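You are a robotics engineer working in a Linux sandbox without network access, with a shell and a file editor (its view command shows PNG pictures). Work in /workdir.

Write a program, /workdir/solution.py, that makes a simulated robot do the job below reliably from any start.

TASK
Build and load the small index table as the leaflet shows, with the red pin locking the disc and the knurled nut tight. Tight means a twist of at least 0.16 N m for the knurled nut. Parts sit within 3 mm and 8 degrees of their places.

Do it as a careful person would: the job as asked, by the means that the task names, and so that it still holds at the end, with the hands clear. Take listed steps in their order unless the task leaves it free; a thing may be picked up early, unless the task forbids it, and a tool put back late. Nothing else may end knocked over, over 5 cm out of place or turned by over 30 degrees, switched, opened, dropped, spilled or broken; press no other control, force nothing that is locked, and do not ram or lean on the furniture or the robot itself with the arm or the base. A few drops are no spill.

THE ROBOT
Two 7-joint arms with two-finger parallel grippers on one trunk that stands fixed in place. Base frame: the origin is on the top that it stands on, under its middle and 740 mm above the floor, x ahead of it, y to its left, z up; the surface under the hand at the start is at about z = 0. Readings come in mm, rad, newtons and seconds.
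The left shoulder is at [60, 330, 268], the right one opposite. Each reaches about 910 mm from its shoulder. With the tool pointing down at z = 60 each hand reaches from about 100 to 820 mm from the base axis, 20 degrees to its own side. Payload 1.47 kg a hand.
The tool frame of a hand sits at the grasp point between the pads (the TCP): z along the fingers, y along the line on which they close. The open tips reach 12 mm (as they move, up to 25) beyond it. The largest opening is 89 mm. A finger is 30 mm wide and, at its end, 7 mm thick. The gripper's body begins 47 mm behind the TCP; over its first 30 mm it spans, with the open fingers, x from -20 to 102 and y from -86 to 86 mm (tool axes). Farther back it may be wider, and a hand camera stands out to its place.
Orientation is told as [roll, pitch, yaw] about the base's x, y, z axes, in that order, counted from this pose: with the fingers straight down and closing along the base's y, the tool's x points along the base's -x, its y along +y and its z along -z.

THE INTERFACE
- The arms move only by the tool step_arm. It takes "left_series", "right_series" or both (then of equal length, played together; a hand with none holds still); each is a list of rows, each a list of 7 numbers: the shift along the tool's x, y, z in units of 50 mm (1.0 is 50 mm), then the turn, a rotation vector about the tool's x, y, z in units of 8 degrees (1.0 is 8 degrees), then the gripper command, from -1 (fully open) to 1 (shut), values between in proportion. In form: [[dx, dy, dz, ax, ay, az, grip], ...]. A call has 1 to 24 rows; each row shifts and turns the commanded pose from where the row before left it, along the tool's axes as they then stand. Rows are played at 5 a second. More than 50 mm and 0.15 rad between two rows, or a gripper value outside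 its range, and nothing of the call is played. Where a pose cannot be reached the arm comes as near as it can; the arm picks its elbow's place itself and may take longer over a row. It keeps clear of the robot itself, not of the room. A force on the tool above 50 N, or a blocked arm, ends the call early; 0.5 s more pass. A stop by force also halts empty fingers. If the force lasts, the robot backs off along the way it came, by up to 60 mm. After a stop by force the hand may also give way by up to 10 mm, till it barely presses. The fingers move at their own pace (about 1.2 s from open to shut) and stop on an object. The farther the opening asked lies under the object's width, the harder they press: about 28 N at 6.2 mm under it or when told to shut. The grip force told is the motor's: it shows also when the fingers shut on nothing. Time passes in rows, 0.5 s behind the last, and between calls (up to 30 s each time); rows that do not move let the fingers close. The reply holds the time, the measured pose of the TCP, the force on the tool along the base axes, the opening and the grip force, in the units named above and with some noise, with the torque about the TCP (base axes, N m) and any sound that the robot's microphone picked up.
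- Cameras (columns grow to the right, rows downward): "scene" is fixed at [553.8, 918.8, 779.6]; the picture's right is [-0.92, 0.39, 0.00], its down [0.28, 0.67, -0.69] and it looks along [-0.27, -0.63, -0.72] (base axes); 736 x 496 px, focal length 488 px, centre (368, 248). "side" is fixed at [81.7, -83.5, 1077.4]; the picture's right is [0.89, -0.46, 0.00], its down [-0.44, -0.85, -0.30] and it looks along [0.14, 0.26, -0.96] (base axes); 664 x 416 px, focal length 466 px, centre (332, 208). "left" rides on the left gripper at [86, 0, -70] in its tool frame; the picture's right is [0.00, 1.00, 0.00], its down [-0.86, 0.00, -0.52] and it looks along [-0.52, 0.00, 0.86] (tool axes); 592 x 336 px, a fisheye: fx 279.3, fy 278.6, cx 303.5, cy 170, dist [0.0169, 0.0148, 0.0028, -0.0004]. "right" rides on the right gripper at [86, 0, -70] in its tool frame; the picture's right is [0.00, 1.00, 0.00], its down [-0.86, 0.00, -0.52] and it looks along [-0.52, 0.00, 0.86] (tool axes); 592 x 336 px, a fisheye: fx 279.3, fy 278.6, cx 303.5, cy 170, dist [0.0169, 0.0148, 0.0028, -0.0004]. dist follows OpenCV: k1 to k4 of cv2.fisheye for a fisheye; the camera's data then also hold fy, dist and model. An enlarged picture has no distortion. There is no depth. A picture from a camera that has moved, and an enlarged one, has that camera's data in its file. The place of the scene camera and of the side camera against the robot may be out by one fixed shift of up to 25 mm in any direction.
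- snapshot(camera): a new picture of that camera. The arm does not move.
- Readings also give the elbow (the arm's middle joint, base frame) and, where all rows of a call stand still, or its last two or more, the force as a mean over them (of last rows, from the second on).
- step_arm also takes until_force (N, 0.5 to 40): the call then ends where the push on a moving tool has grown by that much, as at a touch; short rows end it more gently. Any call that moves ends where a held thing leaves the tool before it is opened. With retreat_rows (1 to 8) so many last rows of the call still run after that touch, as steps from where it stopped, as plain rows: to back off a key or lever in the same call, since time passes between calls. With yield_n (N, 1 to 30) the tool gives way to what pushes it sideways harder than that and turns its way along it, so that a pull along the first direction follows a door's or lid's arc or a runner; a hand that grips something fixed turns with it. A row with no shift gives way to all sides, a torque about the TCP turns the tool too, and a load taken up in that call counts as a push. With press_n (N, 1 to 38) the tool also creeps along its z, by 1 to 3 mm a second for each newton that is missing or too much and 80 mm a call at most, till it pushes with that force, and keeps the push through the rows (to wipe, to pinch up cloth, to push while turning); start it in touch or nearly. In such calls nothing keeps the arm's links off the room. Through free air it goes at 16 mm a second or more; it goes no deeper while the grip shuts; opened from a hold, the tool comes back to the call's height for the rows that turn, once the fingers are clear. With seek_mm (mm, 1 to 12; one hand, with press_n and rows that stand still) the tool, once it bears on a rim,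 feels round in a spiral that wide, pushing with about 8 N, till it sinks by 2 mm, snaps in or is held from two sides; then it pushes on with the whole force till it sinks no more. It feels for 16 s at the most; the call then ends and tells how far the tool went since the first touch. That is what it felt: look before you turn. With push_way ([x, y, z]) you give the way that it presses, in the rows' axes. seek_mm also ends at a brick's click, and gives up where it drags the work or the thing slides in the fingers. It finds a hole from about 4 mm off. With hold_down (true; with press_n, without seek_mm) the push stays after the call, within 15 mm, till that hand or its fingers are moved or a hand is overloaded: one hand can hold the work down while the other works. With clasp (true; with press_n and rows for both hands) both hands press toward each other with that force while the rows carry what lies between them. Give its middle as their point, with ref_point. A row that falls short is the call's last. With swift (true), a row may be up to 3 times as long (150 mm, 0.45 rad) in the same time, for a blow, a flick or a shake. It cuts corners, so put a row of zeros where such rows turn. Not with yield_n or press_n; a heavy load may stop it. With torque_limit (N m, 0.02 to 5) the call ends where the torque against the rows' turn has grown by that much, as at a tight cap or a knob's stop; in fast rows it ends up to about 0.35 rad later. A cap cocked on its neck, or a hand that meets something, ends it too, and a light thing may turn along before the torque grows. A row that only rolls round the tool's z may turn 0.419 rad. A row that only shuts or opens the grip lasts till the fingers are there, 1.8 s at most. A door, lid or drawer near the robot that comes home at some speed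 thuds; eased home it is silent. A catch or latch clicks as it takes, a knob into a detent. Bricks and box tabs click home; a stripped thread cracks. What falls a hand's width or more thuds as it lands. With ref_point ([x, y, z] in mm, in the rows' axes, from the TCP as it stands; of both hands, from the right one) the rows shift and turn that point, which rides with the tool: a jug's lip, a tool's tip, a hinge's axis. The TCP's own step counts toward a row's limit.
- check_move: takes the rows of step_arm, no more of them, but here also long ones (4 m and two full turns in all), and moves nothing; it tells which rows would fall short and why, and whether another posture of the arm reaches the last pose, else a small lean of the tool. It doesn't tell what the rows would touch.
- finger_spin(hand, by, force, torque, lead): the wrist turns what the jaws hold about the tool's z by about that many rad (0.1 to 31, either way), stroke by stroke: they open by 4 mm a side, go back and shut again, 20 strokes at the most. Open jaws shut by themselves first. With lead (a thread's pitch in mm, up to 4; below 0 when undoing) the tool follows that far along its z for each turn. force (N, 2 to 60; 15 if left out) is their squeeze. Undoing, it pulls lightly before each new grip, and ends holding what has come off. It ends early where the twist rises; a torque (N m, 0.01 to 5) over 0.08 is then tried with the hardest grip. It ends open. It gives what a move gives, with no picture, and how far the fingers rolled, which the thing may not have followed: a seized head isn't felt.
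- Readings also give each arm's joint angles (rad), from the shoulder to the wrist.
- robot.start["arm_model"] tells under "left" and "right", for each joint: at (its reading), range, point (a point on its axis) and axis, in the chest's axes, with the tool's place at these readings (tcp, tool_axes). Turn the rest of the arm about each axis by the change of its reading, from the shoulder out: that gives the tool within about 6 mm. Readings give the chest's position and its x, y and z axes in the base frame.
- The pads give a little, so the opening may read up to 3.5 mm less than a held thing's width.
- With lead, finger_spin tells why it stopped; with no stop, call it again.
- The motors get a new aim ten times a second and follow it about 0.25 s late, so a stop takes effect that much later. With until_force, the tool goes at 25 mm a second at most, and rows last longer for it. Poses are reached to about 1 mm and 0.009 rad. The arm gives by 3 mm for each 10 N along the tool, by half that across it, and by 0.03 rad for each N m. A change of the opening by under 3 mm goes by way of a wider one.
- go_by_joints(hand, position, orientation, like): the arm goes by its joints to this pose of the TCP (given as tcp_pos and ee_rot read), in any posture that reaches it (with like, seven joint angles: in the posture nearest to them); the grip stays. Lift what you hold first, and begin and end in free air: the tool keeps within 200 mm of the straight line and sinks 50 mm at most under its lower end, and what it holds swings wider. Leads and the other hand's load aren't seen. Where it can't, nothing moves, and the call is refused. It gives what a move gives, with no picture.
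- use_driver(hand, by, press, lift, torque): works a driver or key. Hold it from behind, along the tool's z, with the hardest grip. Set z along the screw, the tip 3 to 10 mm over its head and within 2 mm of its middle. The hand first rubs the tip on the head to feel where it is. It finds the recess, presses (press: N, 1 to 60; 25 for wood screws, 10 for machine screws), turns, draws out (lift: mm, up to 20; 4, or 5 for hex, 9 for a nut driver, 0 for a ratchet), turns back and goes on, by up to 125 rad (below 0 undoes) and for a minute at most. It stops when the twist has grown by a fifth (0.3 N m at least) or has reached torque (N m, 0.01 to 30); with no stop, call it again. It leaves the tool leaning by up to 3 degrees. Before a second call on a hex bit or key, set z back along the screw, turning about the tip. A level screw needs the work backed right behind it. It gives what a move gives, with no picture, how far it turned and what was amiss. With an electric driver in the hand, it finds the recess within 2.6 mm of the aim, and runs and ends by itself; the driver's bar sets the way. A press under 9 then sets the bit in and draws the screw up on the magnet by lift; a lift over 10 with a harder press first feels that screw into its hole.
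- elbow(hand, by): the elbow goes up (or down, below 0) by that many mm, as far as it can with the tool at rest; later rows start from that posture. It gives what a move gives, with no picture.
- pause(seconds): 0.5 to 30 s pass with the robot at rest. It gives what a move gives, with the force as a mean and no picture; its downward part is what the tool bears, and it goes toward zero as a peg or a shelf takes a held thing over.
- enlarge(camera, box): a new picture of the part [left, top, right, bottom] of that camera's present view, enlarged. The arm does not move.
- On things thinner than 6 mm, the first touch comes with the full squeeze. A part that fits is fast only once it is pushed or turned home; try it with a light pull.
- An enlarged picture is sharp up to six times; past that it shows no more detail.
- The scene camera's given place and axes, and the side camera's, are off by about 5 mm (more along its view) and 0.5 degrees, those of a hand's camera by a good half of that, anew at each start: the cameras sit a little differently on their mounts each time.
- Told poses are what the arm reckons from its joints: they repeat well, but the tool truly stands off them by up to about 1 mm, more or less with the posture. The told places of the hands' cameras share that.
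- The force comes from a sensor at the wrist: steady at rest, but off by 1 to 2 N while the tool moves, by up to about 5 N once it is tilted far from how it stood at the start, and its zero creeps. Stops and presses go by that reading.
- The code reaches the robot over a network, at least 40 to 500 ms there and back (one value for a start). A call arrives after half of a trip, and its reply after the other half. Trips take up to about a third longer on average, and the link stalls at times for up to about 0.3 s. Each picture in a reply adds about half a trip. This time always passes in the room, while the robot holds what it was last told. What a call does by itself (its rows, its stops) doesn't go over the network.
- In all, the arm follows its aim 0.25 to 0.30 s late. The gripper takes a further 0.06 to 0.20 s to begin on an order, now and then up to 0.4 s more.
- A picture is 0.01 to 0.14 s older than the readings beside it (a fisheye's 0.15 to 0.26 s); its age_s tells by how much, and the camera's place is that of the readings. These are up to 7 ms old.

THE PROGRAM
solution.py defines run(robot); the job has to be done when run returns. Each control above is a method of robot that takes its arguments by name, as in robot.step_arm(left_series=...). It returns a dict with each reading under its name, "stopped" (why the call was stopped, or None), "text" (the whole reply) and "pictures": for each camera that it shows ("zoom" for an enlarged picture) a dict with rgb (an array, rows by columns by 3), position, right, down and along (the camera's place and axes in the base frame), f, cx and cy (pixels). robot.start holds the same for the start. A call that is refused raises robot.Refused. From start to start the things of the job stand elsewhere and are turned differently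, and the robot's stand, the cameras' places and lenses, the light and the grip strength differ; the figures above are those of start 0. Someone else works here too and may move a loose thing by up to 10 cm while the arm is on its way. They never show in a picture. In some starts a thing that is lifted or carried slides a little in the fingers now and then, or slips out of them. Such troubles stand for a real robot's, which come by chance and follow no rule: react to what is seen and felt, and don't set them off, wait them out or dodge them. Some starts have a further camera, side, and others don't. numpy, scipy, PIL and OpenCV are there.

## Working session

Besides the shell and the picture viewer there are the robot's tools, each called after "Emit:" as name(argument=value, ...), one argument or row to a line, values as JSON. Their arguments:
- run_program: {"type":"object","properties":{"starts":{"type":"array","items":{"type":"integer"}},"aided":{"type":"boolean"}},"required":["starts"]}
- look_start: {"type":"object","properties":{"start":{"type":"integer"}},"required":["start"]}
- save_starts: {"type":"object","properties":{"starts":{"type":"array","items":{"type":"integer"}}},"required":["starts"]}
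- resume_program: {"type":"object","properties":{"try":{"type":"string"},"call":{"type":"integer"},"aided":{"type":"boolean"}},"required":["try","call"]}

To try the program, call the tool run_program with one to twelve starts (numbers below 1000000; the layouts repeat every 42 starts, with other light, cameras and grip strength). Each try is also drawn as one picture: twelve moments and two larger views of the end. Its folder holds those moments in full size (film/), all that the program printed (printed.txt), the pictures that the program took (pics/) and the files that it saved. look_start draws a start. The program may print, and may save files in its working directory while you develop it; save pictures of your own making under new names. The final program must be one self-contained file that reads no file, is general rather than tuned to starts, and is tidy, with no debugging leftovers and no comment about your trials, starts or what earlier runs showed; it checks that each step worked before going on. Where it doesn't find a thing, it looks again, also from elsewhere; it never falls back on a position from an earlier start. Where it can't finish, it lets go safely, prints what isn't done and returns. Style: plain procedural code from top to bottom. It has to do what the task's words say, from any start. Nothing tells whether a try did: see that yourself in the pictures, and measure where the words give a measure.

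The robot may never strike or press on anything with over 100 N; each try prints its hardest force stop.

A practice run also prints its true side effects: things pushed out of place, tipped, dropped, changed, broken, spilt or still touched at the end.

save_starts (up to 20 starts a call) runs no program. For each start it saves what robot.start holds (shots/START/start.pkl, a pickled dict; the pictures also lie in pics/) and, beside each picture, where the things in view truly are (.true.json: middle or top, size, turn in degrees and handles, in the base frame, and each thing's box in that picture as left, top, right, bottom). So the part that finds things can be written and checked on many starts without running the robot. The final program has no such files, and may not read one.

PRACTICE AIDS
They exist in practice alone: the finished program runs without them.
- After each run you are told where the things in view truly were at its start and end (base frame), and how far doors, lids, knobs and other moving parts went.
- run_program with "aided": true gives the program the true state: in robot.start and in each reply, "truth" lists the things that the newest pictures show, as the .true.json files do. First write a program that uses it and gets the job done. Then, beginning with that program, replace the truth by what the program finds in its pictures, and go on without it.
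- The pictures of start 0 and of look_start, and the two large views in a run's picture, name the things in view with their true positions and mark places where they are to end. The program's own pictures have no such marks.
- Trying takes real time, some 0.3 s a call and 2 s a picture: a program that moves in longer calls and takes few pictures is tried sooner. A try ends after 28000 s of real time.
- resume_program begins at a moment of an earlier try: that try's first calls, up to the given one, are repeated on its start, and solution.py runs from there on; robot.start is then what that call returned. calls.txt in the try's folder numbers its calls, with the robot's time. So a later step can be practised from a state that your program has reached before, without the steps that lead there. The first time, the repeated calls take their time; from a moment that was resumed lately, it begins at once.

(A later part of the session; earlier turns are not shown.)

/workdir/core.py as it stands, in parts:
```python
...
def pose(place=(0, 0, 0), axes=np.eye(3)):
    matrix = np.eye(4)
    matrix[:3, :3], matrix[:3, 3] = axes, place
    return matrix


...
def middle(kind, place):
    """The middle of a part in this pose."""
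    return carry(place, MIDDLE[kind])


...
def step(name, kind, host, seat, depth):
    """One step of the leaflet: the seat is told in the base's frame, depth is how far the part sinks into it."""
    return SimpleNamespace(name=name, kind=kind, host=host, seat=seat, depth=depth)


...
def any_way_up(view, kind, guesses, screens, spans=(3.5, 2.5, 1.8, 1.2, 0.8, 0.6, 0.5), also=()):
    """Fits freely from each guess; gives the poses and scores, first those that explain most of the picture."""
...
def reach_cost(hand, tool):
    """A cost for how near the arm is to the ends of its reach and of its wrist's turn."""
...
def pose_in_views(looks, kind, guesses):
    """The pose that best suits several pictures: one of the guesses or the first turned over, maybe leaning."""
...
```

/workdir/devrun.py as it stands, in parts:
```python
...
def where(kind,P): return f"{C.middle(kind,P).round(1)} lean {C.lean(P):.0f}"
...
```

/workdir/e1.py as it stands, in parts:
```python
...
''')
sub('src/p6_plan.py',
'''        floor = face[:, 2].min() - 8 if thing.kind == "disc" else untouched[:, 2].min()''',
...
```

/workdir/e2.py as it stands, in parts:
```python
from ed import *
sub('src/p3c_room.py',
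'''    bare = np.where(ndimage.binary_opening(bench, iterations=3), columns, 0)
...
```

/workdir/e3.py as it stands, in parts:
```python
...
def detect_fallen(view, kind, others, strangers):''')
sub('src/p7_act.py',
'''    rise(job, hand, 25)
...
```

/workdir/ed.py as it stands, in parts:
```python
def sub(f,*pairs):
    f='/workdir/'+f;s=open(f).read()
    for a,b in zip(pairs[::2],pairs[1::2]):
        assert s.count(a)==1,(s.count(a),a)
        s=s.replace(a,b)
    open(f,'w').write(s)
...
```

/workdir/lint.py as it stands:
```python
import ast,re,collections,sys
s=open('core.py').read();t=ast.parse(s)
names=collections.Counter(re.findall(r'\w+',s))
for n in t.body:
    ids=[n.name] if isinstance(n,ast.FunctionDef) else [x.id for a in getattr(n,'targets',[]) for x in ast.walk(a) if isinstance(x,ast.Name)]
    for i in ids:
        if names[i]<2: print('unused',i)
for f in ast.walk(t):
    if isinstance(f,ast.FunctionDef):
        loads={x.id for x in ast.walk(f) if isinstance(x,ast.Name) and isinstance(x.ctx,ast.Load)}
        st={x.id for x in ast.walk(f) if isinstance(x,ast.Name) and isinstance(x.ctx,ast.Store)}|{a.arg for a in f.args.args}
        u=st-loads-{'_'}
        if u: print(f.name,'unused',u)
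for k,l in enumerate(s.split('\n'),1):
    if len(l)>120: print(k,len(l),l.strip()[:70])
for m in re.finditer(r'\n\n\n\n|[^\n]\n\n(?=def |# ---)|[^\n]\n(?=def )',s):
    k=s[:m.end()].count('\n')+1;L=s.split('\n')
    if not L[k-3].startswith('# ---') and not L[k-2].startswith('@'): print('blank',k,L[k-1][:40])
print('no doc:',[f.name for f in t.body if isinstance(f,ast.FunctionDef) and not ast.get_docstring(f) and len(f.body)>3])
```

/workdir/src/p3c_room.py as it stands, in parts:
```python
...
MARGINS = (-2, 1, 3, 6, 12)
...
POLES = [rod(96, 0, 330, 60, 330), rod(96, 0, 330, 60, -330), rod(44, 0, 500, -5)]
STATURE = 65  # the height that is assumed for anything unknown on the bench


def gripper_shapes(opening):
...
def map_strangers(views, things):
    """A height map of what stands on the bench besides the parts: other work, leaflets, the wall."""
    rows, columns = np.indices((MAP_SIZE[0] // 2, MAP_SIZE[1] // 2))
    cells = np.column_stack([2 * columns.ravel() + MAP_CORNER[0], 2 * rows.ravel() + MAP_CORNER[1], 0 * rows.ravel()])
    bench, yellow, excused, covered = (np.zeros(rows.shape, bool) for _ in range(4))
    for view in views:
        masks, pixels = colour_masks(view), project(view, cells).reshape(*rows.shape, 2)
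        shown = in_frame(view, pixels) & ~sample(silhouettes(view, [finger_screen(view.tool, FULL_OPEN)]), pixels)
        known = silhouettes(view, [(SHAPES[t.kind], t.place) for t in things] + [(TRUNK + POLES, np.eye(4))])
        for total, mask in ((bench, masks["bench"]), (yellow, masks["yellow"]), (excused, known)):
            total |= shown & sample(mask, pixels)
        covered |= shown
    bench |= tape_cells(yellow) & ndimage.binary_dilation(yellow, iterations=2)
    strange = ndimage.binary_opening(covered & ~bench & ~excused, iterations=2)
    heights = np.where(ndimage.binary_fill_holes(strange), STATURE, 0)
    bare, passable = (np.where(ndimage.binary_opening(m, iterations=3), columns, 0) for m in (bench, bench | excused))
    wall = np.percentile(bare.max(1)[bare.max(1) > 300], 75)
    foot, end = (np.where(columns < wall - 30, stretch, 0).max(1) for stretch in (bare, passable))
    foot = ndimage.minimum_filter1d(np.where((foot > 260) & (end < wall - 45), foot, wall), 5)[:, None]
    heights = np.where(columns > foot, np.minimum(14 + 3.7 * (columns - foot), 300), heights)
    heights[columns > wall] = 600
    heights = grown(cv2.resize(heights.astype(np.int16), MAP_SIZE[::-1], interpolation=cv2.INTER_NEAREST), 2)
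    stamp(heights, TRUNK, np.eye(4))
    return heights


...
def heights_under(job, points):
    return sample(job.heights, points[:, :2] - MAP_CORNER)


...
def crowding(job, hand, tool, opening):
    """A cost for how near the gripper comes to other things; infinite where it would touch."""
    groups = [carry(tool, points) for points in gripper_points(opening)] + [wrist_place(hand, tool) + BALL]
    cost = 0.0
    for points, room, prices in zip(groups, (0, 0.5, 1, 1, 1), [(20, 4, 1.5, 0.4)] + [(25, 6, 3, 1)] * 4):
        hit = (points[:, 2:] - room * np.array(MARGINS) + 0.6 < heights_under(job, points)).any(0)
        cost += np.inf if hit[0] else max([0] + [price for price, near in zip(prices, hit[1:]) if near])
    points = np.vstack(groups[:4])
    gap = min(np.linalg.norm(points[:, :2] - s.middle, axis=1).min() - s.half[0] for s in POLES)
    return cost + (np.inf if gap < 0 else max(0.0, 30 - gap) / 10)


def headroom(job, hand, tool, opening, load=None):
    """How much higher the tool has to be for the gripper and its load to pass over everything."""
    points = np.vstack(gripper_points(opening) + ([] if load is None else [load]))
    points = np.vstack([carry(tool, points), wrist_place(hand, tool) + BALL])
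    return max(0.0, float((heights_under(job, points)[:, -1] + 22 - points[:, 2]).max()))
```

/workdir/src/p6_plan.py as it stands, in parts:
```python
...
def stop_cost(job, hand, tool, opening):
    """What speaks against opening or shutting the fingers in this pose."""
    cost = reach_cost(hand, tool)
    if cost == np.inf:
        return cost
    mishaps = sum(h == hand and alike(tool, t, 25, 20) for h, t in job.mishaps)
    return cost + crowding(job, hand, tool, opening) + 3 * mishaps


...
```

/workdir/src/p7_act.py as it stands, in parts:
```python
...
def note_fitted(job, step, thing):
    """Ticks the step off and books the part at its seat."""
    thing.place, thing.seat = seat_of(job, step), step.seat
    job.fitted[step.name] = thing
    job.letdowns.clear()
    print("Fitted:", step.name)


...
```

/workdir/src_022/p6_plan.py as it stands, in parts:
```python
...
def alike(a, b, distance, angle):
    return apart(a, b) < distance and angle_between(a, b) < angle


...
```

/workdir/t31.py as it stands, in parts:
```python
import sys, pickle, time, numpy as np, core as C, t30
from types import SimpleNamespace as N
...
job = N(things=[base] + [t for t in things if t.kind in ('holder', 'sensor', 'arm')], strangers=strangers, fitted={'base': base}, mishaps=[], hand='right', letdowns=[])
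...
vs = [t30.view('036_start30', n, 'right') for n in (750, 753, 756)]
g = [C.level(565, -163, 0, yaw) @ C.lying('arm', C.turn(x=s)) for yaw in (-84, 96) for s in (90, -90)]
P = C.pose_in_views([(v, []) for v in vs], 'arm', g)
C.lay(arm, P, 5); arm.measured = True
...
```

```bash
cd /workdir; sed -i 's/for yaw in (-84, 96) for s in (90, -90)\]/for yaw in (-96, -84) for s in (-90, 90)]/' t31.py; python3 - <<'EOF'
import re
s=open('/workdir/t31.py').read()
s=s.replace("P = C.pose_in_views([(v, []) for v in vs], 'arm', g)","fits = C.any_way_up(vs[0], 'arm', g, [], (8,6,5,4,3,2,1.5,1.2,1), [(v, []) for v in vs[1:]]); print([(C.middle('arm',p), round(s,2)) for p,s in fits]); P = fits[0][0]")
open('/workdir/t31.py','w').write(s)
EOF
OMP_NUM_THREADS=1 python3 t31.py 8; for n in 722 743 761 782 800 817; do cat runs/036_start30/pics/${n}_zoom.json; echo; done
```

```text
[(array([ 567.3, -165.3,    4.8]), 0.61), (array([ 568.5, -163.8,    9.8]), 0.61), (array([ 562.1, -165.1,   21.4]), 0.47), (array([ 564. , -165.6,   18.6]), 0.35)]
[[   0.1   -0.     1.   554.8]
 [  -1.     0.     0.1 -166.6]
 [  -0.    -1.    -0.     4.9]
 [   0.     0.     0.     1. ]] 90.3328318614592 True
right 12.8 24 [ 595.8 -190.3   30.2] [553.7  14.6  30.2 171.6   0.  -12. ] head 32 cost 0.0 drop [281.6  61.2  39.5 268.8  -0.   76. ] lean 2 0.4
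right 15.8 24 [ 595.8 -190.3   30.2] [553.7  14.6  30.2 171.6   0.  -12. ] head 32 cost 3.0 drop [281.6  61.2  39.5 268.8  -0.   76. ] lean 2 0.4
right 18.8 24 [ 595.8 -190.3   30.2] [553.7  14.6  30.2 171.6   0.  -12. ] head 32 cost 6.0 drop [281.6  61.2  39.5 268.8  -0.   76. ] lean 2 0.4
right 21.8 24 [ 595.8 -190.3   30.2] [553.7  14.6  30.2 171.6   0.  -12. ] head 32 cost 9.0 drop [281.6  61.2  39.5 268.8  -0.   76. ] lean 2 0.3
right 24.8 24 [ 595.8 -190.3   30.2] [553.7  14.6  30.2 171.6   0.  -12. ] head 32 cost 12.0 drop [281.6  61.2  39.5 268.8  -0.   76. ] lean 2 0.3
right 27.8 24 [ 595.8 -190.3   30.2] [553.7  14.6  30.2 171.6   0.  -12. ] head 32 cost 15.0 drop [281.6  61.2  39.5 268.8  -0.   76. ] lean 2 0.3
right 30.8 24 [ 595.8 -190.3   30.2] [553.7  14.6  30.2 171.6   0.  -12. ] head 32 cost 18.0 drop [281.6  61.2  39.5 268.8  -0.   76. ] lean 2 0.3
right 33.8 24 [ 595.8 -190.3   30.2] [553.7  14.6  30.2 171.6   0.  -12. ] head 32 cost 21.0 drop [281.6  61.2  39.5 268.8  -0.   76. ] lean 2 0.3
{"position": [640.8, -182.6, 140.5], "right": [0.0932, -0.9956, 0.0011], "down": [-0.7275, -0.0674, 0.6829], "along": [-0.6799, -0.0644, -0.7306], "f": 654.1, "cx": 457.6, "cy": 503.1, "age_s": 0.225}
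{"position": [641.4, -183.0, 141.3], "right": [0.0943, -0.9956, -0.0009], "down": [-0.7282, -0.0696, 0.6819], "along": [-0.6789, -0.0636, -0.7316], "f": 654.1, "cx": 457.6, "cy": 503.1, "age_s": 0.224}
{"position": [641.1, -183.5, 141.8], "right": [0.0876, -0.9962, -0.0006], "down": [-0.7287, -0.0645, 0.6818], "along": [-0.6792, -0.0593, -0.7315], "f": 654.1, "cx": 457.6, "cy": 503.1, "age_s": 0.236}
{"position": [640.3, -182.1, 141.4], "right": [0.0962, -0.9954, 0.0017], "down": [-0.728, -0.0691, 0.6821], "along": [-0.6788, -0.0668, -0.7313], "f": 648.6, "cx": 458.3, "cy": 503.6, "age_s": 0.244}
{"position": [641.7, -182.8, 140.6], "right": [0.0909, -0.9959, -0.0042], "down": [-0.7271, -0.0692, 0.6831], "along": [-0.6805, -0.0589, -0.7304], "f": 654.1, "cx": 457.6, "cy": 503.1, "age_s": 0.245}
{"position": [641.4, -183.0, 141.8], "right": [0.093, -0.9957, -0.0007], "down": [-0.7277, -0.0684, 0.6825], "along": [-0.6796, -0.063, -0.7309], "f": 654.1, "cx": 457.6, "cy": 503.1, "age_s": 0.242}
```

```bash
cd /workdir; python3 - <<'EOF'
from ed import sub
sub('src/p3c_room.py', "STATURE = 65  # the height that is assumed for anything unknown on the bench\n",
    "STATURE = 65  # the height that is assumed for anything unknown on the bench\nWALL = 600  # the height that marks the wall, which nothing passes over\n")
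sub('src/p3c_room.py', "heights[columns > wall] = 600", "heights[columns > wall] = WALL")
sub('src/p3c_room.py', """        hit = (points[:, 2:] - room * np.array(MARGINS) + 0.6 < heights_under(job, points)).any(0)
        cost += np.inf if hit[0] else max([0] + [price for price, near in zip(prices, hit[1:]) if near])
""", """        heights = heights_under(job, points)
        hit = (points[:, 2:] - room * np.array(MARGINS) + 0.6 < heights).any(0)
        if hit[0] or heights[:, -2].max() == WALL:
            return np.inf
        cost += max([0] + [price for price, near in zip(prices, hit[1:]) if near])
""")
sub('src/p3c_room.py', """    return max(0.0, float((heights_under(job, points)[:, -1] + 22 - points[:, 2]).max()))
""", """    near, wide = heights_under(job, points)[:, [-3, -1]].T
    return max(0.0, float((np.where(wide == WALL, near, wide) + 22 - points[:, 2]).max()))
""")
sub('src/p6_plan.py', """    \"\"\"What speaks against opening or shutting the fingers in this pose.\"\"\"
    cost = reach_cost(hand, tool)
    if cost == np.inf:
        return cost
    mishaps = sum(h == hand and alike(tool, t, 25, 20) for h, t in job.mishaps)
""", """    \"\"\"What speaks against opening or shutting the fingers in this pose. One that keeps failing is ruled out.\"\"\"
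    cost, mishaps = reach_cost(hand, tool), sum(h == hand and alike(tool, t, 25, 20) for h, t in job.mishaps)
    if cost == np.inf or mishaps > 3:
        return np.inf
""")
sub('src/p7_act.py', """    job.letdowns.clear()
    print("Fitted:", step.name)""", """    job.letdowns.clear()
    job.mishaps.clear()
    print("Fitted:", step.name)""")
EOF
python3 build.py; python3 lint.py
sed -i 's/^base = /strangers = np.maximum(strangers, np.roll(np.where(strangers == 600, 600, 0), -int(sys.argv[2]), 1) * (np.arange(1000) > 500)).astype(np.int16)\nbase = /' t31.py
for s in 0 5 15; do echo shift $s; OMP_NUM_THREADS=1 python3 t31.py 7 $s | tail -n 7; done; echo old; sed 's/core as C/core_036 as C/' t31.py > t31o.py;  OMP_NUM_THREADS=1 python3 t31o.py 3 3 | tail -n 3
```

```text
unused run
map_strangers unused {'total'}
blank 19 # --------------------------------------
no doc: []
shift 0
right 12.8 24 [ 595.8 -190.3   30.2] [553.7  14.6  30.2 171.6   0.  -12. ] head 32 cost 0.0 drop [281.6  61.2  39.5 268.8  -0.   76. ] lean 2 0.4
right 15.8 24 [ 595.8 -190.3   30.2] [553.7  14.6  30.2 171.6   0.  -12. ] head 32 cost 3.0 drop [281.6  61.2  39.5 268.8  -0.   76. ] lean 2 0.4
right 18.8 24 [ 595.8 -190.3   30.2] [553.7  14.6  30.2 171.6   0.  -12. ] head 32 cost 6.0 drop [281.6  61.2  39.5 268.8  -0.   76. ] lean 2 0.4
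right 21.8 24 [ 595.8 -190.3   30.2] [553.7  14.6  30.2 171.6   0.  -12. ] head 32 cost 9.0 drop [281.6  61.2  39.5 268.8  -0.   76. ] lean 2 0.4
right 8.8 25 [ 570.3 -193.1   27.6] [528.3  15.   27.6 261.2   0.    0. ] head 37 cost 0.0 drop [718.   67.   35.8 173.    0.    0. ] lean 90 0.5
left 7.1 13 [ 559.7 -150.8   30.3] [693.4 -43.9  30.3 140.1   0.   12. ] head 37 cost 0.5 drop [402.   29.8  48.9  60.2   0.    0. ] lean 90 0.9
right 10.7 25 [ 571.2 -201.    27.6] [527.2  14.2  27.6  82.    0.    0. ] head 37 cost 0.0 drop [712.9  65.6  35.8  24.4   0.    0. ] lean 90 1.2
shift 5
right 13.8 24 [ 595.8 -190.3   30.2] [553.7  14.6  30.2 171.6   0.  -12. ] head 32 cost 1.0 drop [281.6  61.2  39.5 268.8  -0.   76. ] lean 2 0.4
right 16.8 24 [ 595.8 -190.3   30.2] [553.7  14.6  30.2 171.6   0.  -12. ] head 32 cost 4.0 drop [281.6  61.2  39.5 268.8  -0.   76. ] lean 2 0.4
right 19.8 24 [ 595.8 -190.3   30.2] [553.7  14.6  30.2 171.6   0.  -12. ] head 32 cost 7.0 drop [281.6  61.2  39.5 268.8  -0.   76. ] lean 2 0.3
right 22.8 24 [ 595.8 -190.3   30.2] [553.7  14.6  30.2 171.6   0.  -12. ] head 32 cost 10.0 drop [281.6  61.2  39.5 268.8  -0.   76. ] lean 2 0.4
right 8.8 25 [ 570.3 -193.1   27.6] [528.3  15.   27.6 261.2   0.    0. ] head 37 cost 0.0 drop [718.   67.   35.8 173.    0.    0. ] lean 90 0.5
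left 7.1 13 [ 559.7 -150.8   30.3] [693.4 -43.9  30.3 140.1   0.   12. ] head 37 cost 0.5 drop [402.   29.8  48.9  60.2   0.    0. ] lean 90 0.9
right 10.7 25 [ 571.2 -201.    27.6] [527.2  14.2  27.6  82.    0.    0. ] head 37 cost 0.0 drop [712.9  65.6  35.8  24.4   0.    0. ] lean 90 1.2
shift 15
right 19.4 24 [ 590.7 -190.9   27.7] [548.6  14.7  27.7 171.5   0.    0. ] head 37 cost 0.0 drop [281.8  62.7  40.7 267.3   0.   76. ] lean 14 0.4
right 22.4 24 [ 590.7 -190.9   27.7] [548.6  14.7  27.7 171.5   0.    0. ] head 37 cost 3.0 drop [281.8  62.7  40.7 267.3   0.   76. ] lean 14 0.4
right 25.4 24 [ 590.7 -190.9   27.7] [548.6  14.7  27.7 171.5   0.    0. ] head 37 cost 6.0 drop [281.8  62.7  40.7 267.3   0.   76. ] lean 14 0.3
right 28.4 24 [ 590.7 -190.9   27.7] [548.6  14.7  27.7 171.5   0.    0. ] head 37 cost 9.0 drop [281.8  62.7  40.7 267.3   0.   76. ] lean 14 0.4
right 8.8 25 [ 570.3 -193.1   27.6] [528.3  15.   27.6 261.2   0.    0. ] head 37 cost 0.0 drop [718.   67.   35.8 173.    0.    0. ] lean 90 0.5
left 7.1 13 [ 559.7 -150.8   30.3] [693.4 -43.9  30.3 140.1   0.   12. ] head 37 cost 0.5 drop [402.   29.8  48.9  60.2   0.    0. ] lean 90 0.9
right 10.7 25 [ 571.2 -201.    27.6] [527.2  14.2  27.6  82.    0.    0. ] head 37 cost 0.0 drop [712.9  65.6  35.8  24.4   0.    0. ] lean 90 1.2
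old
right 13.8 24 [ 595.8 -190.3   30.2] [553.7  14.6  30.2 171.6   0.  -12. ] head 516 cost 1.0 drop [281.6  61.2  39.5 268.8  -0.   76. ] lean 2 0.4
right 16.8 24 [ 595.8 -190.3   30.2] [553.7  14.6  30.2 171.6   0.  -12. ] head 516 cost 4.0 drop [281.6  61.2  39.5 268.8  -0.   76. ] lean 2 0.4
right 19.8 24 [ 595.8 -190.3   30.2] [553.7  14.6  30.2 171.6   0.  -12. ] head 516 cost 7.0 drop [281.6  61.2  39.5 268.8  -0.   76. ] lean 2 0.4
```

```bash
cd /workdir; cp core.py solution.py; cp core.py core_037.py; python3 -c "import ast;ast.parse(open('solution.py').read())"; awk 'length>120' solution.py | wc -l
```

```text
0
```

Emit:
run_program(
  starts=[30,32,33,34,35,36,37,38,39,40,41],
)

```text
start 30: the program ran to its end; ended at 6238 s after 2760 calls; force stops 0; side effects: none; picture: runs/037_start30/film.png
truly, at the start (base frame, mm): index table base middle [268.0, 92.0, 66.0], turned -179.0 degrees; thrust bearing middle [70.0, 234.0, 7.0], turned 79.0 degrees; spindle spacer middle [432.0, 28.0, 8.0], turned 123.0 degrees; lock block middle [307.0, 594.0, 10.0], turned -78.0 degrees; lock bush middle [132.0, 235.0, 11.0], turned -138.0 degrees; index disc middle [384.0, 386.0, 11.0], turned -86.0 degrees; hub cover middle [239.0, 534.0, 5.0], turned 90.0 degrees; nest block middle [94.0, 13.0, 7.0], turned -54.0 degrees; test piece middle [379.0, 205.0, 11.0], turned -52.0 degrees; nest block middle [137.0, -146.0, 7.0], turned 112.0 degrees; test piece middle [371.0, -285.0, 11.0], turned 22.0 degrees; nest block middle [226.0, -205.0, 7.0], turned -13.0 degrees; test piece middle [514.0, -287.0, 11.0], turned 31.0 degrees; nest block middle [373.0, -154.0, 7.0], turned -179.0 degrees; test piece middle [389.0, -97.0, 11.0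], turned 33.0 degrees; sensor arm middle [594.0, -159.0, 13.0], turned -96.0 degrees
truly, at the end (base frame, mm): index table base middle [268.0, 92.0, 66.0], turned -179.0 degrees; thrust bearing middle [288.0, 92.0, 22.0], turned 166.0 degrees; spindle spacer middle [288.0, 92.0, 37.0], turned -53.0 degrees; lock block middle [237.0, 141.0, 25.0], turned -179.0 degrees; lock bush middle [238.0, 142.0, 32.0], turned -57.0 degrees; index disc middle [288.0, 93.0, 56.0], turned 91.0 degrees; hub cover middle [288.0, 93.0, 72.0], turned -64.0 degrees; nest block middle [29.0, 11.0, 7.0], turned -48.0 degrees; test piece middle [379.0, 205.0, 11.0], turned -52.0 degrees; nest block middle [232.0, 92.0, 60.0], turned -89.0 degrees; test piece middle [371.0, -285.0, 11.0], turned 22.0 degrees; nest block middle [344.0, 94.0, 60.0], turned -90.0 degrees; test piece middle [514.0, -287.0, 11.0], turned 31.0 degrees; nest block middle [289.0, 37.0, 60.0], turned -179.0 degrees; test piece middle [389.0, -97.0, 11.0], turned 33.0 degrees; sensor arm middle [594.0, -159.0, 13.0], turned -96.0 degrees
Fitted: lock block
The bearing slipped out of the fingers.
Fitted: thrust bearing
Fitted: lock bush
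Fitted: spindle spacer
Fitted: index disc
Fitted: red pin
Fitted: hub cover
Fitted: knurled nut
Fitted: nest block 1
Fitted: nest block 2
Fitted: nest block 3
Not done: nest block 4, test piece 1, test piece 2, test piece 3, test piece 4, sensor arm, sensor

start 32: the program ran to its end; ended at 1119 s after 543 calls; force stops 0; side effects: none; picture: runs/037_start32/film.png
truly, at the start (base frame, mm): index table base middle [305.0, -145.0, 66.0], turned -90.0 degrees; thrust bearing middle [446.0, -112.0, 7.0], turned -109.0 degrees; spindle spacer middle [122.0, -27.0, 8.0], turned 23.0 degrees; lock block middle [146.0, 82.0, 10.0], turned -131.0 degrees; lock bush middle [243.0, 104.0, 11.0], turned 122.0 degrees; index disc middle [381.0, 104.0, 11.0], turned -80.0 degrees; hub cover middle [485.0, 279.0, 5.0], turned 179.0 degrees; nest block middle [148.0, -123.0, 7.0], turned -151.0 degrees; test piece middle [387.0, -379.0, 11.0], turned -27.0 degrees; nest block middle [213.0, -367.0, 7.0], turned 41.0 degrees; test piece middle [277.0, -445.0, 11.0], turned 148.0 degrees; nest block middle [322.0, -353.0, 7.0], turned -65.0 degrees; test piece middle [397.0, -289.0, 11.0], turned -131.0 degrees; nest block middle [616.0, -441.0, 7.0], turned 51.0 degrees; test piece middle [484.0, -346.0, 11.0], turned 22.0 degrees; sensor arm middle [481.0, -272.0, 13.0], turned -63.0 degrees
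truly, at the end (base frame, mm): index table base middle [305.0, -145.0, 66.0], turned -90.0 degrees; thrust bearing middle [305.0, -125.0, 22.0], turned 157.0 degrees; spindle spacer middle [305.0, -125.0, 37.0], turned -37.0 degrees; lock block middle [256.0, -175.0, 25.0], turned 0.0 degrees; lock bush middle [256.0, -175.0, 32.0], turned 56.0 degrees; index disc middle [305.0, -125.0, 56.0], turned 180.0 degrees; hub cover middle [305.0, -125.0, 72.0], turned 90.0 degrees; nest block middle [361.0, -125.0, 60.0], turned 90.0 degrees; test piece middle [306.0, -68.0, 71.0], turned 180.0 degrees; nest block middle [306.0, -68.0, 60.0], turned 180.0 degrees; test piece middle [250.0, -123.0, 71.0], turned -90.0 degrees; nest block middle [305.0, -181.0, 59.0], turned -1.0 degrees; test piece middle [305.0, -181.0, 71.0], turned -1.0 degrees; nest block middle [249.0, -124.0, 59.0], turned 90.0 degrees; test piece middle [362.0, -125.0, 71.0], turned -90.0 degrees; sensor arm middle [305.0, -209.0, 117.0], turned -90.0 degrees
Fitted: lock block
Fitted: thrust bearing
Fitted: lock bush
Fitted: spindle spacer
Fitted: index disc
Fitted: red pin
Fitted: hub cover
Fitted: knurled nut
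The nest slipped out of the fingers.
Fitted: nest block 1
Fitted: nest block 2
Fitted: nest block 3
Fitted: nest block 4
Fitted: test piece 1
Fitted: test piece 2
Fitted: test piece 3
Fitted: test piece 4
Fitted: sensor arm
Fitted: sensor
The index table is built and loaded.

start 33: the program ran to its end; ended at 1565 s after 669 calls; force stops 0; side effects: none; picture: runs/037_start33/film.png
truly, at the start (base frame, mm): index table base middle [302.0, -68.0, 66.0], turned -84.0 degrees; thrust bearing middle [118.0, 244.0, 7.0], turned -117.0 degrees; spindle spacer middle [229.0, 351.0, 8.0], turned 162.0 degrees; lock block middle [448.0, 75.0, 10.0], turned -63.0 degrees; lock bush middle [312.0, 450.0, 11.0], turned -89.0 degrees; index disc middle [365.0, 245.0, 11.0], turned -80.0 degrees; hub cover middle [466.0, 438.0, 5.0], turned 34.0 degrees; nest block middle [520.0, -403.0, 7.0], turned -32.0 degrees; test piece middle [620.0, -196.0, 11.0], turned 41.0 degrees; nest block middle [553.0, -159.0, 7.0], turned -79.0 degrees; test piece middle [466.0, 20.0, 11.0], turned 129.0 degrees; nest block middle [360.0, -261.0, 7.0], turned -134.0 degrees; test piece middle [124.0, -233.0, 11.0], turned 164.0 degrees; nest block middle [324.0, -357.0, 7.0], turned -130.0 degrees; test piece middle [191.0, -288.0, 11.0], turned 69.0 degrees; sensor arm middle [92.0, -58.0, 13.0], turned -3.0 degrees
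truly, at the end (base frame, mm): index table base middle [302.0, -67.0, 66.0], turned -84.0 degrees; thrust bearing middle [300.0, -48.0, 22.0], turned -115.0 degrees; spindle spacer middle [300.0, -47.0, 37.0], turned 103.0 degrees; lock block middle [257.0, -102.0, 25.0], turned 6.0 degrees; lock bush middle [256.0, -102.0, 32.0], turned 29.0 degrees; index disc middle [300.0, -47.0, 56.0], turned -174.0 degrees; hub cover middle [300.0, -48.0, 72.0], turned -50.0 degrees; nest block middle [245.0, -54.0, 60.0], turned 97.0 degrees; test piece middle [245.0, -53.0, 71.0], turned -83.0 degrees; nest block middle [356.0, -41.0, 60.0], turned -83.0 degrees; test piece middle [306.0, -103.0, 71.0], turned -173.0 degrees; nest block middle [306.0, -103.0, 59.0], turned 7.0 degrees; test piece middle [357.0, -42.0, 71.0], turned 96.0 degrees; nest block middle [294.0, 8.0, 60.0], turned 7.0 degrees; test piece middle [293.0, 8.0, 71.0], turned 7.0 degrees; sensor arm middle [310.0, -131.0, 117.0], turned -84.0 degrees
Fitted: lock block
The bearing slipped out of the fingers.
Fitted: thrust bearing
Fitted: lock bush
Fitted: spindle spacer
Fitted: index disc
Fitted: red pin
Fitted: hub cover
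Fitted: knurled nut
Fitted: nest block 1
The nest slipped out of the fingers.
Fitted: nest block 2
Fitted: nest block 3
Fitted: nest block 4
Fitted: test piece 1
The piece slipped out of the fingers.
Fitted: test piece 2
Fitted: test piece 3
Fitted: test piece 4
Fitted: sensor arm
Fitted: sensor
The index table is built and loaded.

start 34: the program ran to its end; ended at 1469 s after 613 calls; force stops 0; side effects: none; picture: runs/037_start34/film.png
truly, at the start (base frame, mm): index table base middle [236.0, -86.0, 66.0], turned 92.0 degrees; thrust bearing middle [174.0, 114.0, 7.0], turned -112.0 degrees; spindle spacer middle [128.0, 203.0, 8.0], turned -130.0 degrees; lock block middle [345.0, 71.0, 10.0], turned -75.0 degrees; lock bush middle [290.0, 364.0, 11.0], turned 113.0 degrees; index disc middle [322.0, 197.0, 11.0], turned -88.0 degrees; hub cover middle [441.0, 335.0, 5.0], turned -176.0 degrees; nest block middle [72.0, -228.0, 7.0], turned 109.0 degrees; test piece middle [371.0, -225.0, 11.0], turned 125.0 degrees; nest block middle [230.0, -265.0, 7.0], turned 56.0 degrees; test piece middle [475.0, -77.0, 11.0], turned -93.0 degrees; nest block middle [332.0, -314.0, 7.0], turned -69.0 degrees; test piece middle [506.0, -455.0, 11.0], turned 79.0 degrees; nest block middle [416.0, -287.0, 7.0], turned 39.0 degrees; test piece middle [428.0, -137.0, 11.0], turned -8.0 degrees; sensor arm middle [419.0, -23.0, 13.0], turned -77.0 degrees
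truly, at the end (base frame, mm): index table base middle [236.0, -86.0, 66.0], turned 91.0 degrees; thrust bearing middle [237.0, -105.0, 22.0], turned -81.0 degrees; spindle spacer middle [237.0, -106.0, 37.0], turned -73.0 degrees; lock block middle [285.0, -55.0, 25.0], turned -89.0 degrees; lock bush middle [285.0, -55.0, 32.0], turned -111.0 degrees; index disc middle [237.0, -106.0, 56.0], turned -88.0 degrees; hub cover middle [236.0, -106.0, 72.0], turned 21.0 degrees; nest block middle [181.0, -107.0, 60.0], turned 92.0 degrees; test piece middle [181.0, -107.0, 71.0], turned -88.0 degrees; nest block middle [234.0, -50.0, 59.0], turned -179.0 degrees; test piece middle [239.0, -161.0, 71.0], turned -178.0 degrees; nest block middle [238.0, -161.0, 60.0], turned 2.0 degrees; test piece middle [293.0, -104.0, 71.0], turned 92.0 degrees; nest block middle [293.0, -104.0, 59.0], turned -89.0 degrees; test piece middle [234.0, -50.0, 71.0], turned 1.0 degrees; sensor arm middle [235.0, -22.0, 117.0], turned 92.0 degrees
Fitted: lock block
Fitted: thrust bearing
Fitted: lock bush
Fitted: spindle spacer
Fitted: index disc
Fitted: red pin
Fitted: hub cover
Fitted: knurled nut
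Fitted: nest block 1
Fitted: nest block 2
Fitted: nest block 3
Fitted: nest block 4
Fitted: test piece 1
Fitted: test piece 2
Fitted: test piece 3
Fitted: test piece 4
Fitted: sensor arm
Fitted: sensor
The index table is built and loaded.

start 35: the program ran to its end; ended at 1418 s after 554 calls; force stops 0; side effects: none; picture: runs/037_start35/film.png
truly, at the start (base frame, mm): index table base middle [323.0, 23.0, 66.0], turned -94.0 degrees; thrust bearing middle [95.0, 117.0, 7.0], turned 150.0 degrees; spindle spacer middle [218.0, 173.0, 8.0], turned 68.0 degrees; lock block middle [201.0, 46.0, 10.0], turned 112.0 degrees; lock bush middle [239.0, 359.0, 11.0], turned -87.0 degrees; index disc middle [363.0, 297.0, 11.0], turned -8.0 degrees; hub cover middle [545.0, 323.0, 5.0], turned 11.0 degrees; nest block middle [619.0, -322.0, 7.0], turned -138.0 degrees; test piece middle [362.0, -329.0, 11.0], turned 73.0 degrees; nest block middle [97.0, -221.0, 7.0], turned 118.0 degrees; test piece middle [469.0, -131.0, 11.0], turned 97.0 degrees; nest block middle [116.0, -53.0, 7.0], turned -124.0 degrees; test piece middle [467.0, -175.0, 11.0], turned -14.0 degrees; nest block middle [458.0, 18.0, 7.0], turned -136.0 degrees; test piece middle [178.0, -224.0, 11.0], turned 123.0 degrees; sensor arm middle [389.0, -165.0, 13.0], turned -5.0 degrees
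truly, at the end (base frame, mm): index table base middle [323.0, 23.0, 66.0], turned -94.0 degrees; thrust bearing middle [324.0, 43.0, 22.0], turned -169.0 degrees; spindle spacer middle [324.0, 44.0, 37.0], turned -9.0 degrees; lock block middle [271.0, -2.0, 25.0], turned -4.0 degrees; lock bush middle [271.0, -2.0, 32.0], turned 78.0 degrees; index disc middle [324.0, 43.0, 56.0], turned 175.0 degrees; hub cover middle [325.0, 43.0, 72.0], turned -83.0 degrees; nest block middle [268.0, 49.0, 59.0], turned -94.0 degrees; test piece middle [268.0, 49.0, 71.0], turned -94.0 degrees; nest block middle [329.0, 100.0, 60.0], turned 175.0 degrees; test piece middle [320.0, -12.0, 71.0], turned 175.0 degrees; nest block middle [380.0, 39.0, 60.0], turned -95.0 degrees; test piece middle [381.0, 39.0, 71.0], turned -96.0 degrees; nest block middle [319.0, -12.0, 59.0], turned 175.0 degrees; test piece middle [329.0, 100.0, 71.0], turned 175.0 degrees; sensor arm middle [319.0, -41.0, 117.0], turned -94.0 degrees
Fitted: lock block
Fitted: thrust bearing
Fitted: lock bush
Fitted: spindle spacer
Fitted: index disc
Fitted: red pin
Fitted: hub cover
Fitted: knurled nut
Fitted: nest block 1
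Fitted: nest block 2
Fitted: nest block 3
Fitted: nest block 4
Fitted: test piece 1
Fitted: test piece 2
Fitted: test piece 3
Fitted: test piece 4
Fitted: sensor arm
Fitted: sensor
The index table is built and loaded.

start 36: the program ran to its end; ended at 1587 s after 723 calls; force stops 0; side effects: none; picture: runs/037_start36/film.png
truly, at the start (base frame, mm): index table base middle [324.0, 6.0, 66.0], turned -93.0 degrees; thrust bearing middle [144.0, 109.0, 7.0], turned 73.0 degrees; spindle spacer middle [478.0, 31.0, 8.0], turned -43.0 degrees; lock block middle [177.0, 4.0, 10.0], turned -158.0 degrees; lock bush middle [410.0, 424.0, 11.0], turned 98.0 degrees; index disc middle [368.0, 272.0, 11.0], turned -5.0 degrees; hub cover middle [112.0, 423.0, 5.0], turned 108.0 degrees; nest block middle [240.0, -248.0, 7.0], turned -6.0 degrees; test piece middle [367.0, -399.0, 11.0], turned 68.0 degrees; nest block middle [458.0, -88.0, 7.0], turned 20.0 degrees; test piece middle [476.0, 112.0, 11.0], turned -176.0 degrees; nest block middle [488.0, -388.0, 7.0], turned 13.0 degrees; test piece middle [247.0, -319.0, 11.0], turned -105.0 degrees; nest block middle [565.0, -178.0, 7.0], turned -34.0 degrees; test piece middle [356.0, -307.0, 11.0], turned -3.0 degrees; sensor arm middle [410.0, -161.0, 13.0], turned -153.0 degrees
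truly, at the end (base frame, mm): index table base middle [324.0, 6.0, 66.0], turned -93.0 degrees; thrust bearing middle [326.0, 26.0, 22.0], turned -26.0 degrees; spindle spacer middle [326.0, 26.0, 37.0], turned -56.0 degrees; lock block middle [273.0, -21.0, 25.0], turned 177.0 degrees; lock bush middle [273.0, -20.0, 32.0], turned 17.0 degrees; index disc middle [326.0, 26.0, 56.0], turned -94.0 degrees; hub cover middle [326.0, 26.0, 72.0], turned 13.0 degrees; nest block middle [330.0, 82.0, 60.0], turned -4.0 degrees; test piece middle [269.0, 29.0, 71.0], turned -94.0 degrees; nest block middle [322.0, -29.0, 59.0], turned 176.0 degrees; test piece middle [323.0, -29.0, 71.0], turned 175.0 degrees; nest block middle [269.0, 30.0, 59.0], turned 86.0 degrees; test piece middle [330.0, 83.0, 71.0], turned -4.0 degrees; nest block middle [381.0, 22.0, 60.0], turned 86.0 degrees; test piece middle [382.0, 22.0, 71.0], turned -94.0 degrees; sensor arm middle [321.0, -58.0, 117.0], turned -93.0 degrees
Fitted: lock block
Fitted: thrust bearing
Fitted: lock bush
Fitted: spindle spacer
Fitted: index disc
Fitted: red pin
Fitted: hub cover
Fitted: knurled nut
Fitted: nest block 1
Fitted: nest block 2
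Fitted: nest block 3
Fitted: nest block 4
Fitted: test piece 1
The piece slipped out of the fingers.
Fitted: test piece 2
Fitted: test piece 3
Fitted: test piece 4
Fitted: sensor arm
The sensor slipped out of the fingers.
Fitted: sensor
The index table is built and loaded.

start 37: the program ran to its end; ended at 1326 s after 596 calls; force stops 0; side effects: none; picture: runs/037_start37/film.png
truly, at the start (base frame, mm): index table base middle [260.0, 64.0, 66.0], turned -90.0 degrees; thrust bearing middle [206.0, 489.0, 7.0], turned -14.0 degrees; spindle spacer middle [49.0, 213.0, 8.0], turned 14.0 degrees; lock block middle [91.0, 116.0, 10.0], turned 34.0 degrees; lock bush middle [160.0, 233.0, 11.0], turned -1.0 degrees; index disc middle [334.0, 302.0, 11.0], turned -106.0 degrees; hub cover middle [325.0, 563.0, 5.0], turned -109.0 degrees; nest block middle [116.0, 38.0, 7.0], turned 136.0 degrees; test piece middle [55.0, -193.0, 11.0], turned 177.0 degrees; nest block middle [165.0, -172.0, 7.0], turned -8.0 degrees; test piece middle [384.0, -25.0, 11.0], turned -32.0 degrees; nest block middle [402.0, 32.0, 7.0], turned 18.0 degrees; test piece middle [408.0, -122.0, 11.0], turned 150.0 degrees; nest block middle [144.0, -105.0, 7.0], turned 137.0 degrees; test piece middle [494.0, -324.0, 11.0], turned 73.0 degrees; sensor arm middle [240.0, -251.0, 13.0], turned -32.0 degrees
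truly, at the end (base frame, mm): index table base middle [260.0, 64.0, 66.0], turned -90.0 degrees; thrust bearing middle [260.0, 85.0, 22.0], turned -105.0 degrees; spindle spacer middle [260.0, 84.0, 37.0], turned -83.0 degrees; lock block middle [211.0, 35.0, 25.0], turned 0.0 degrees; lock bush middle [211.0, 35.0, 32.0], turned 104.0 degrees; index disc middle [260.0, 84.0, 56.0], turned 179.0 degrees; hub cover middle [260.0, 84.0, 72.0], turned 162.0 degrees; nest block middle [317.0, 84.0, 60.0], turned 89.0 degrees; test piece middle [262.0, 140.0, 71.0], turned -1.0 degrees; nest block middle [204.0, 86.0, 60.0], turned 89.0 degrees; test piece middle [259.0, 29.0, 71.0], turned -1.0 degrees; nest block middle [259.0, 29.0, 59.0], turned -1.0 degrees; test piece middle [316.0, 84.0, 71.0], turned -91.0 degrees; nest block middle [262.0, 140.0, 60.0], turned 179.0 degrees; test piece middle [204.0, 86.0, 71.0], turned 90.0 degrees; sensor arm middle [260.0, 0.0, 117.0], turned -90.0 degrees
Fitted: lock block
Fitted: thrust bearing
Fitted: lock bush
Fitted: spindle spacer
Fitted: index disc
Fitted: red pin
Fitted: hub cover
Fitted: knurled nut
Fitted: nest block 1
Fitted: nest block 2
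Fitted: nest block 3
Fitted: nest block 4
Fitted: test piece 1
Fitted: test piece 2
Fitted: test piece 3
Fitted: test piece 4
Fitted: sensor arm
Fitted: sensor
The index table is built and loaded.

start 38: the program ran to its end; ended at 1520 s after 692 calls; force stops 0; side effects: none; picture: runs/037_start38/film.png
truly, at the start (base frame, mm): index table base middle [300.0, -91.0, 66.0], turned -89.0 degrees; thrust bearing middle [210.0, 98.0, 7.0], turned -59.0 degrees; spindle spacer middle [560.0, 265.0, 8.0], turned 153.0 degrees; lock block middle [131.0, -11.0, 10.0], turned 103.0 degrees; lock bush middle [171.0, 353.0, 11.0], turned 60.0 degrees; index disc middle [367.0, 180.0, 11.0], turned 172.0 degrees; hub cover middle [247.0, 400.0, 5.0], turned 126.0 degrees; nest block middle [440.0, -479.0, 7.0], turned -56.0 degrees; test piece middle [556.0, -313.0, 11.0], turned 135.0 degrees; nest block middle [355.0, -481.0, 7.0], turned 22.0 degrees; test piece middle [236.0, -354.0, 11.0], turned 178.0 degrees; nest block middle [84.0, -184.0, 7.0], turned 144.0 degrees; test piece middle [474.0, -178.0, 11.0], turned -102.0 degrees; nest block middle [141.0, -101.0, 7.0], turned 129.0 degrees; test piece middle [187.0, -431.0, 11.0], turned -122.0 degrees; sensor arm middle [341.0, -268.0, 13.0], turned -19.0 degrees
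truly, at the end (base frame, mm): index table base middle [300.0, -91.0, 66.0], turned -89.0 degrees; thrust bearing middle [300.0, -72.0, 22.0], turned -149.0 degrees; spindle spacer middle [300.0, -71.0, 37.0], turned 118.0 degrees; lock block middle [251.0, -121.0, 25.0], turned -179.0 degrees; lock bush middle [251.0, -121.0, 32.0], turned -81.0 degrees; index disc middle [300.0, -71.0, 56.0], turned 0.0 degrees; hub cover middle [300.0, -71.0, 72.0], turned 51.0 degrees; nest block middle [245.0, -70.0, 59.0], turned 90.0 degrees; test piece middle [301.0, -14.0, 71.0], turned 0.0 degrees; nest block middle [301.0, -14.0, 60.0], turned 180.0 degrees; test piece middle [357.0, -70.0, 71.0], turned -90.0 degrees; nest block middle [357.0, -70.0, 60.0], turned 90.0 degrees; test piece middle [301.0, -126.0, 71.0], turned 180.0 degrees; nest block middle [301.0, -126.0, 60.0], turned 0.0 degrees; test piece middle [244.0, -70.0, 71.0], turned -88.0 degrees; sensor arm middle [302.0, -155.0, 117.0], turned -89.0 degrees
Fitted: lock block
Fitted: thrust bearing
The bush slipped out of the fingers.
Fitted: lock bush
The spacer slipped out of the fingers.
The spacer slipped out of the fingers.
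Fitted: spindle spacer
Fitted: index disc
Fitted: red pin
Fitted: hub cover
Fitted: knurled nut
Fitted: nest block 1
Fitted: nest block 2
Fitted: nest block 3
Fitted: nest block 4
Fitted: test piece 1
Fitted: test piece 2
Fitted: test piece 3
Fitted: test piece 4
Fitted: sensor arm
Fitted: sensor
The index table is built and loaded.

start 39: the program ran to its end; ended at 1312 s after 566 calls; force stops 0; side effects: none; picture: runs/037_start39/film.png
truly, at the start (base frame, mm): index table base middle [391.0, 181.0, 66.0], turned 101.0 degrees; thrust bearing middle [102.0, 597.0, 7.0], turned -15.0 degrees; spindle spacer middle [162.0, 549.0, 8.0], turned 111.0 degrees; lock block middle [248.0, 201.0, 10.0], turned -112.0 degrees; lock bush middle [497.0, 483.0, 11.0], turned -171.0 degrees; index disc middle [371.0, 434.0, 11.0], turned -86.0 degrees; hub cover middle [126.0, 450.0, 5.0], turned -15.0 degrees; nest block middle [107.0, 232.0, 7.0], turned -15.0 degrees; test piece middle [369.0, -15.0, 11.0], turned 170.0 degrees; nest block middle [508.0, -59.0, 7.0], turned -90.0 degrees; test piece middle [310.0, 12.0, 11.0], turned 141.0 degrees; nest block middle [146.0, 54.0, 7.0], turned 106.0 degrees; test piece middle [85.0, -15.0, 11.0], turned 43.0 degrees; nest block middle [251.0, -128.0, 7.0], turned -166.0 degrees; test piece middle [166.0, 177.0, 11.0], turned -96.0 degrees; sensor arm middle [539.0, -174.0, 13.0], turned 41.0 degrees
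truly, at the end (base frame, mm): index table base middle [391.0, 181.0, 66.0], turned 101.0 degrees; thrust bearing middle [395.0, 161.0, 22.0], turned 86.0 degrees; spindle spacer middle [395.0, 161.0, 37.0], turned 2.0 degrees; lock block middle [434.0, 219.0, 25.0], turned -169.0 degrees; lock bush middle [434.0, 219.0, 32.0], turned -25.0 degrees; index disc middle [395.0, 161.0, 56.0], turned 101.0 degrees; hub cover middle [395.0, 161.0, 72.0], turned 146.0 degrees; nest block middle [384.0, 215.0, 60.0], turned 11.0 degrees; test piece middle [339.0, 149.0, 71.0], turned 101.0 degrees; nest block middle [406.0, 106.0, 60.0], turned -169.0 degrees; test piece middle [384.0, 215.0, 71.0], turned -168.0 degrees; nest block middle [340.0, 150.0, 60.0], turned 101.0 degrees; test piece middle [451.0, 171.0, 71.0], turned 101.0 degrees; nest block middle [450.0, 171.0, 59.0], turned 101.0 degrees; test piece middle [406.0, 106.0, 71.0], turned 11.0 degrees; sensor arm middle [379.0, 243.0, 117.0], turned 101.0 degrees
Fitted: lock block
Fitted: thrust bearing
Fitted: lock bush
Fitted: spindle spacer
Fitted: index disc
Fitted: red pin
Fitted: hub cover
Fitted: knurled nut
Fitted: nest block 1
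Fitted: nest block 2
Fitted: nest block 3
Fitted: nest block 4
Fitted: test piece 1
Fitted: test piece 2
Fitted: test piece 3
Fitted: test piece 4
Fitted: sensor arm
Fitted: sensor
The index table is built and loaded.

start 40: the program ran to its end; ended at 2694 s after 1362 calls; force stops 0; side effects: none; picture: runs/037_start40/film.png
truly, at the start (base frame, mm): index table base middle [283.0, 297.0, 66.0], turned -96.0 degrees; thrust bearing middle [83.0, 558.0, 7.0], turned -102.0 degrees; spindle spacer middle [321.0, 689.0, 8.0], turned -51.0 degrees; lock block middle [153.0, 416.0, 10.0], turned -99.0 degrees; lock bush middle [126.0, 239.0, 11.0], turned 167.0 degrees; index disc middle [330.0, 554.0, 11.0], turned -88.0 degrees; hub cover middle [56.0, 687.0, 5.0], turned 6.0 degrees; nest block middle [206.0, 66.0, 7.0], turned 179.0 degrees; test piece middle [273.0, 28.0, 11.0], turned -150.0 degrees; nest block middle [138.0, 164.0, 7.0], turned 133.0 degrees; test piece middle [359.0, -8.0, 11.0], turned 116.0 degrees; nest block middle [337.0, 99.0, 7.0], turned -148.0 degrees; test piece middle [447.0, 202.0, 11.0], turned 125.0 degrees; nest block middle [512.0, -74.0, 7.0], turned -46.0 degrees; test piece middle [480.0, 98.0, 11.0], turned 166.0 degrees; sensor arm middle [404.0, 125.0, 13.0], turned -98.0 degrees
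truly, at the end (base frame, mm): index table base middle [283.0, 297.0, 66.0], turned -96.0 degrees; thrust bearing middle [285.0, 317.0, 22.0], turned 177.0 degrees; spindle spacer middle [286.0, 317.0, 37.0], turned -148.0 degrees; lock block middle [231.0, 273.0, 25.0], turned -96.0 degrees; lock bush middle [230.0, 274.0, 32.0], turned -73.0 degrees; index disc middle [286.0, 317.0, 56.0], turned 82.0 degrees; hub cover middle [285.0, 317.0, 72.0], turned -77.0 degrees; nest block middle [294.0, 372.0, 60.0], turned 172.0 degrees; test piece middle [294.0, 371.0, 71.0], turned -8.0 degrees; nest block middle [342.0, 309.0, 59.0], turned -98.0 degrees; test piece middle [289.0, 63.0, 11.0], turned -61.0 degrees; nest block middle [277.0, 261.0, 60.0], turned -7.0 degrees; test piece middle [277.0, 262.0, 71.0], turned -7.0 degrees; nest block middle [231.0, 325.0, 60.0], turned -98.0 degrees; test piece middle [341.0, 309.0, 71.0], turned 81.0 degrees; sensor arm middle [404.0, 125.0, 13.0], turned -98.0 degrees
Fitted: lock block
Fitted: thrust bearing
Fitted: lock bush
Fitted: spindle spacer
Fitted: index disc
Fitted: red pin
Fitted: hub cover
Fitted: knurled nut
Fitted: nest block 1
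Fitted: nest block 2
Fitted: nest block 3
Fitted: nest block 4
Fitted: test piece 1
Fitted: test piece 2
Not done: test piece 3, test piece 4, sensor arm, sensor

start 41: the program ran to its end; ended at 1317 s after 632 calls; force stops 0; side effects: none; picture: runs/037_start41/film.png
truly, at the start (base frame, mm): index table base middle [297.0, -152.0, 66.0], turned 0.0 degrees; thrust bearing middle [466.0, -185.0, 7.0], turned 67.0 degrees; spindle spacer middle [260.0, 306.0, 8.0], turned -60.0 degrees; lock block middle [140.0, 96.0, 10.0], turned -160.0 degrees; lock bush middle [312.0, 241.0, 11.0], turned 34.0 degrees; index disc middle [358.0, 88.0, 11.0], turned -62.0 degrees; hub cover middle [80.0, -101.0, 5.0], turned 126.0 degrees; nest block middle [156.0, -290.0, 7.0], turned 169.0 degrees; test piece middle [259.0, -267.0, 11.0], turned -41.0 degrees; nest block middle [331.0, -278.0, 7.0], turned -96.0 degrees; test piece middle [103.0, -192.0, 11.0], turned 118.0 degrees; nest block middle [233.0, -398.0, 7.0], turned -127.0 degrees; test piece middle [410.0, -265.0, 11.0], turned -95.0 degrees; nest block middle [439.0, -568.0, 7.0], turned -172.0 degrees; test piece middle [153.0, -517.0, 11.0], turned 10.0 degrees; sensor arm middle [464.0, -382.0, 13.0], turned 116.0 degrees
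truly, at the end (base frame, mm): index table base middle [297.0, -152.0, 66.0], turned 0.0 degrees; thrust bearing middle [277.0, -152.0, 22.0], turned 67.0 degrees; spindle spacer middle [277.0, -152.0, 37.0], turned 2.0 degrees; lock block middle [326.0, -202.0, 25.0], turned 90.0 degrees; lock bush middle [326.0, -202.0, 32.0], turned 34.0 degrees; index disc middle [277.0, -152.0, 56.0], turned -91.0 degrees; hub cover middle [277.0, -151.0, 72.0], turned 124.0 degrees; nest block middle [278.0, -95.0, 60.0], turned -1.0 degrees; test piece middle [278.0, -95.0, 71.0], turned -1.0 degrees; nest block middle [334.0, -152.0, 59.0], turned -91.0 degrees; test piece middle [220.0, -152.0, 71.0], turned 89.0 degrees; nest block middle [221.0, -151.0, 60.0], turned -91.0 degrees; test piece middle [334.0, -152.0, 71.0], turned -91.0 degrees; nest block middle [277.0, -208.0, 59.0], turned 179.0 degrees; test piece middle [277.0, -208.0, 71.0], turned 179.0 degrees; sensor arm middle [361.0, -152.0, 117.0], turned 0.0 degrees
Fitted: lock block
Fitted: thrust bearing
Fitted: lock bush
Fitted: spindle spacer
Fitted: index disc
Fitted: red pin
Fitted: hub cover
Fitted: knurled nut
Fitted: nest block 1
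Fitted: nest block 2
Fitted: nest block 3
Fitted: nest block 4
Fitted: test piece 1
Fitted: test piece 2
Fitted: test piece 3
Fitted: test piece 4
Fitted: sensor arm
Fitted: sensor
The index table is built and loaded.
```

```bash
cd /workdir; cmp solution.py runs/037_start41/solution.py && echo same; python3 - <<'EOF'
from PIL import Image, ImageDraw
import glob, os
im = Image.new('RGB', (1500, 1800))
for k, s in enumerate((32, 33, 34, 35, 36, 37, 38, 39, 41, 40)):
    fs = sorted(glob.glob(f'runs/037_start{s}/pics/*_zoom.png'), key=lambda f: int(os.path.basename(f).split('_')[0]))
    a = Image.open(fs[-1]).convert('RGB').resize((300, 360))
    f = Image.open(f'runs/037_start{s}/film.png').convert('RGB').crop((100, 640, 550, 1000))
    x, y = k % 2 * 750, k // 2 * 360
    im.paste(f, (x, y)); im.paste(a, (x + 450, y)); ImageDraw.Draw(im).text((x + 4, y + 4), str(s), fill=(255, 0, 0))
im.save('pics/ends037.png')
EOF
for s in 32 33 34 35 36 37 38 39 40 41; do echo -n "$s: "; grep -c finger_spin runs/037_start$s/calls.txt; done
```

```text
same
32: 3
33: 3
34: 3
35: 3
36: 3
37: 3
38: 3
39: 3
40: 3
41: 3
```

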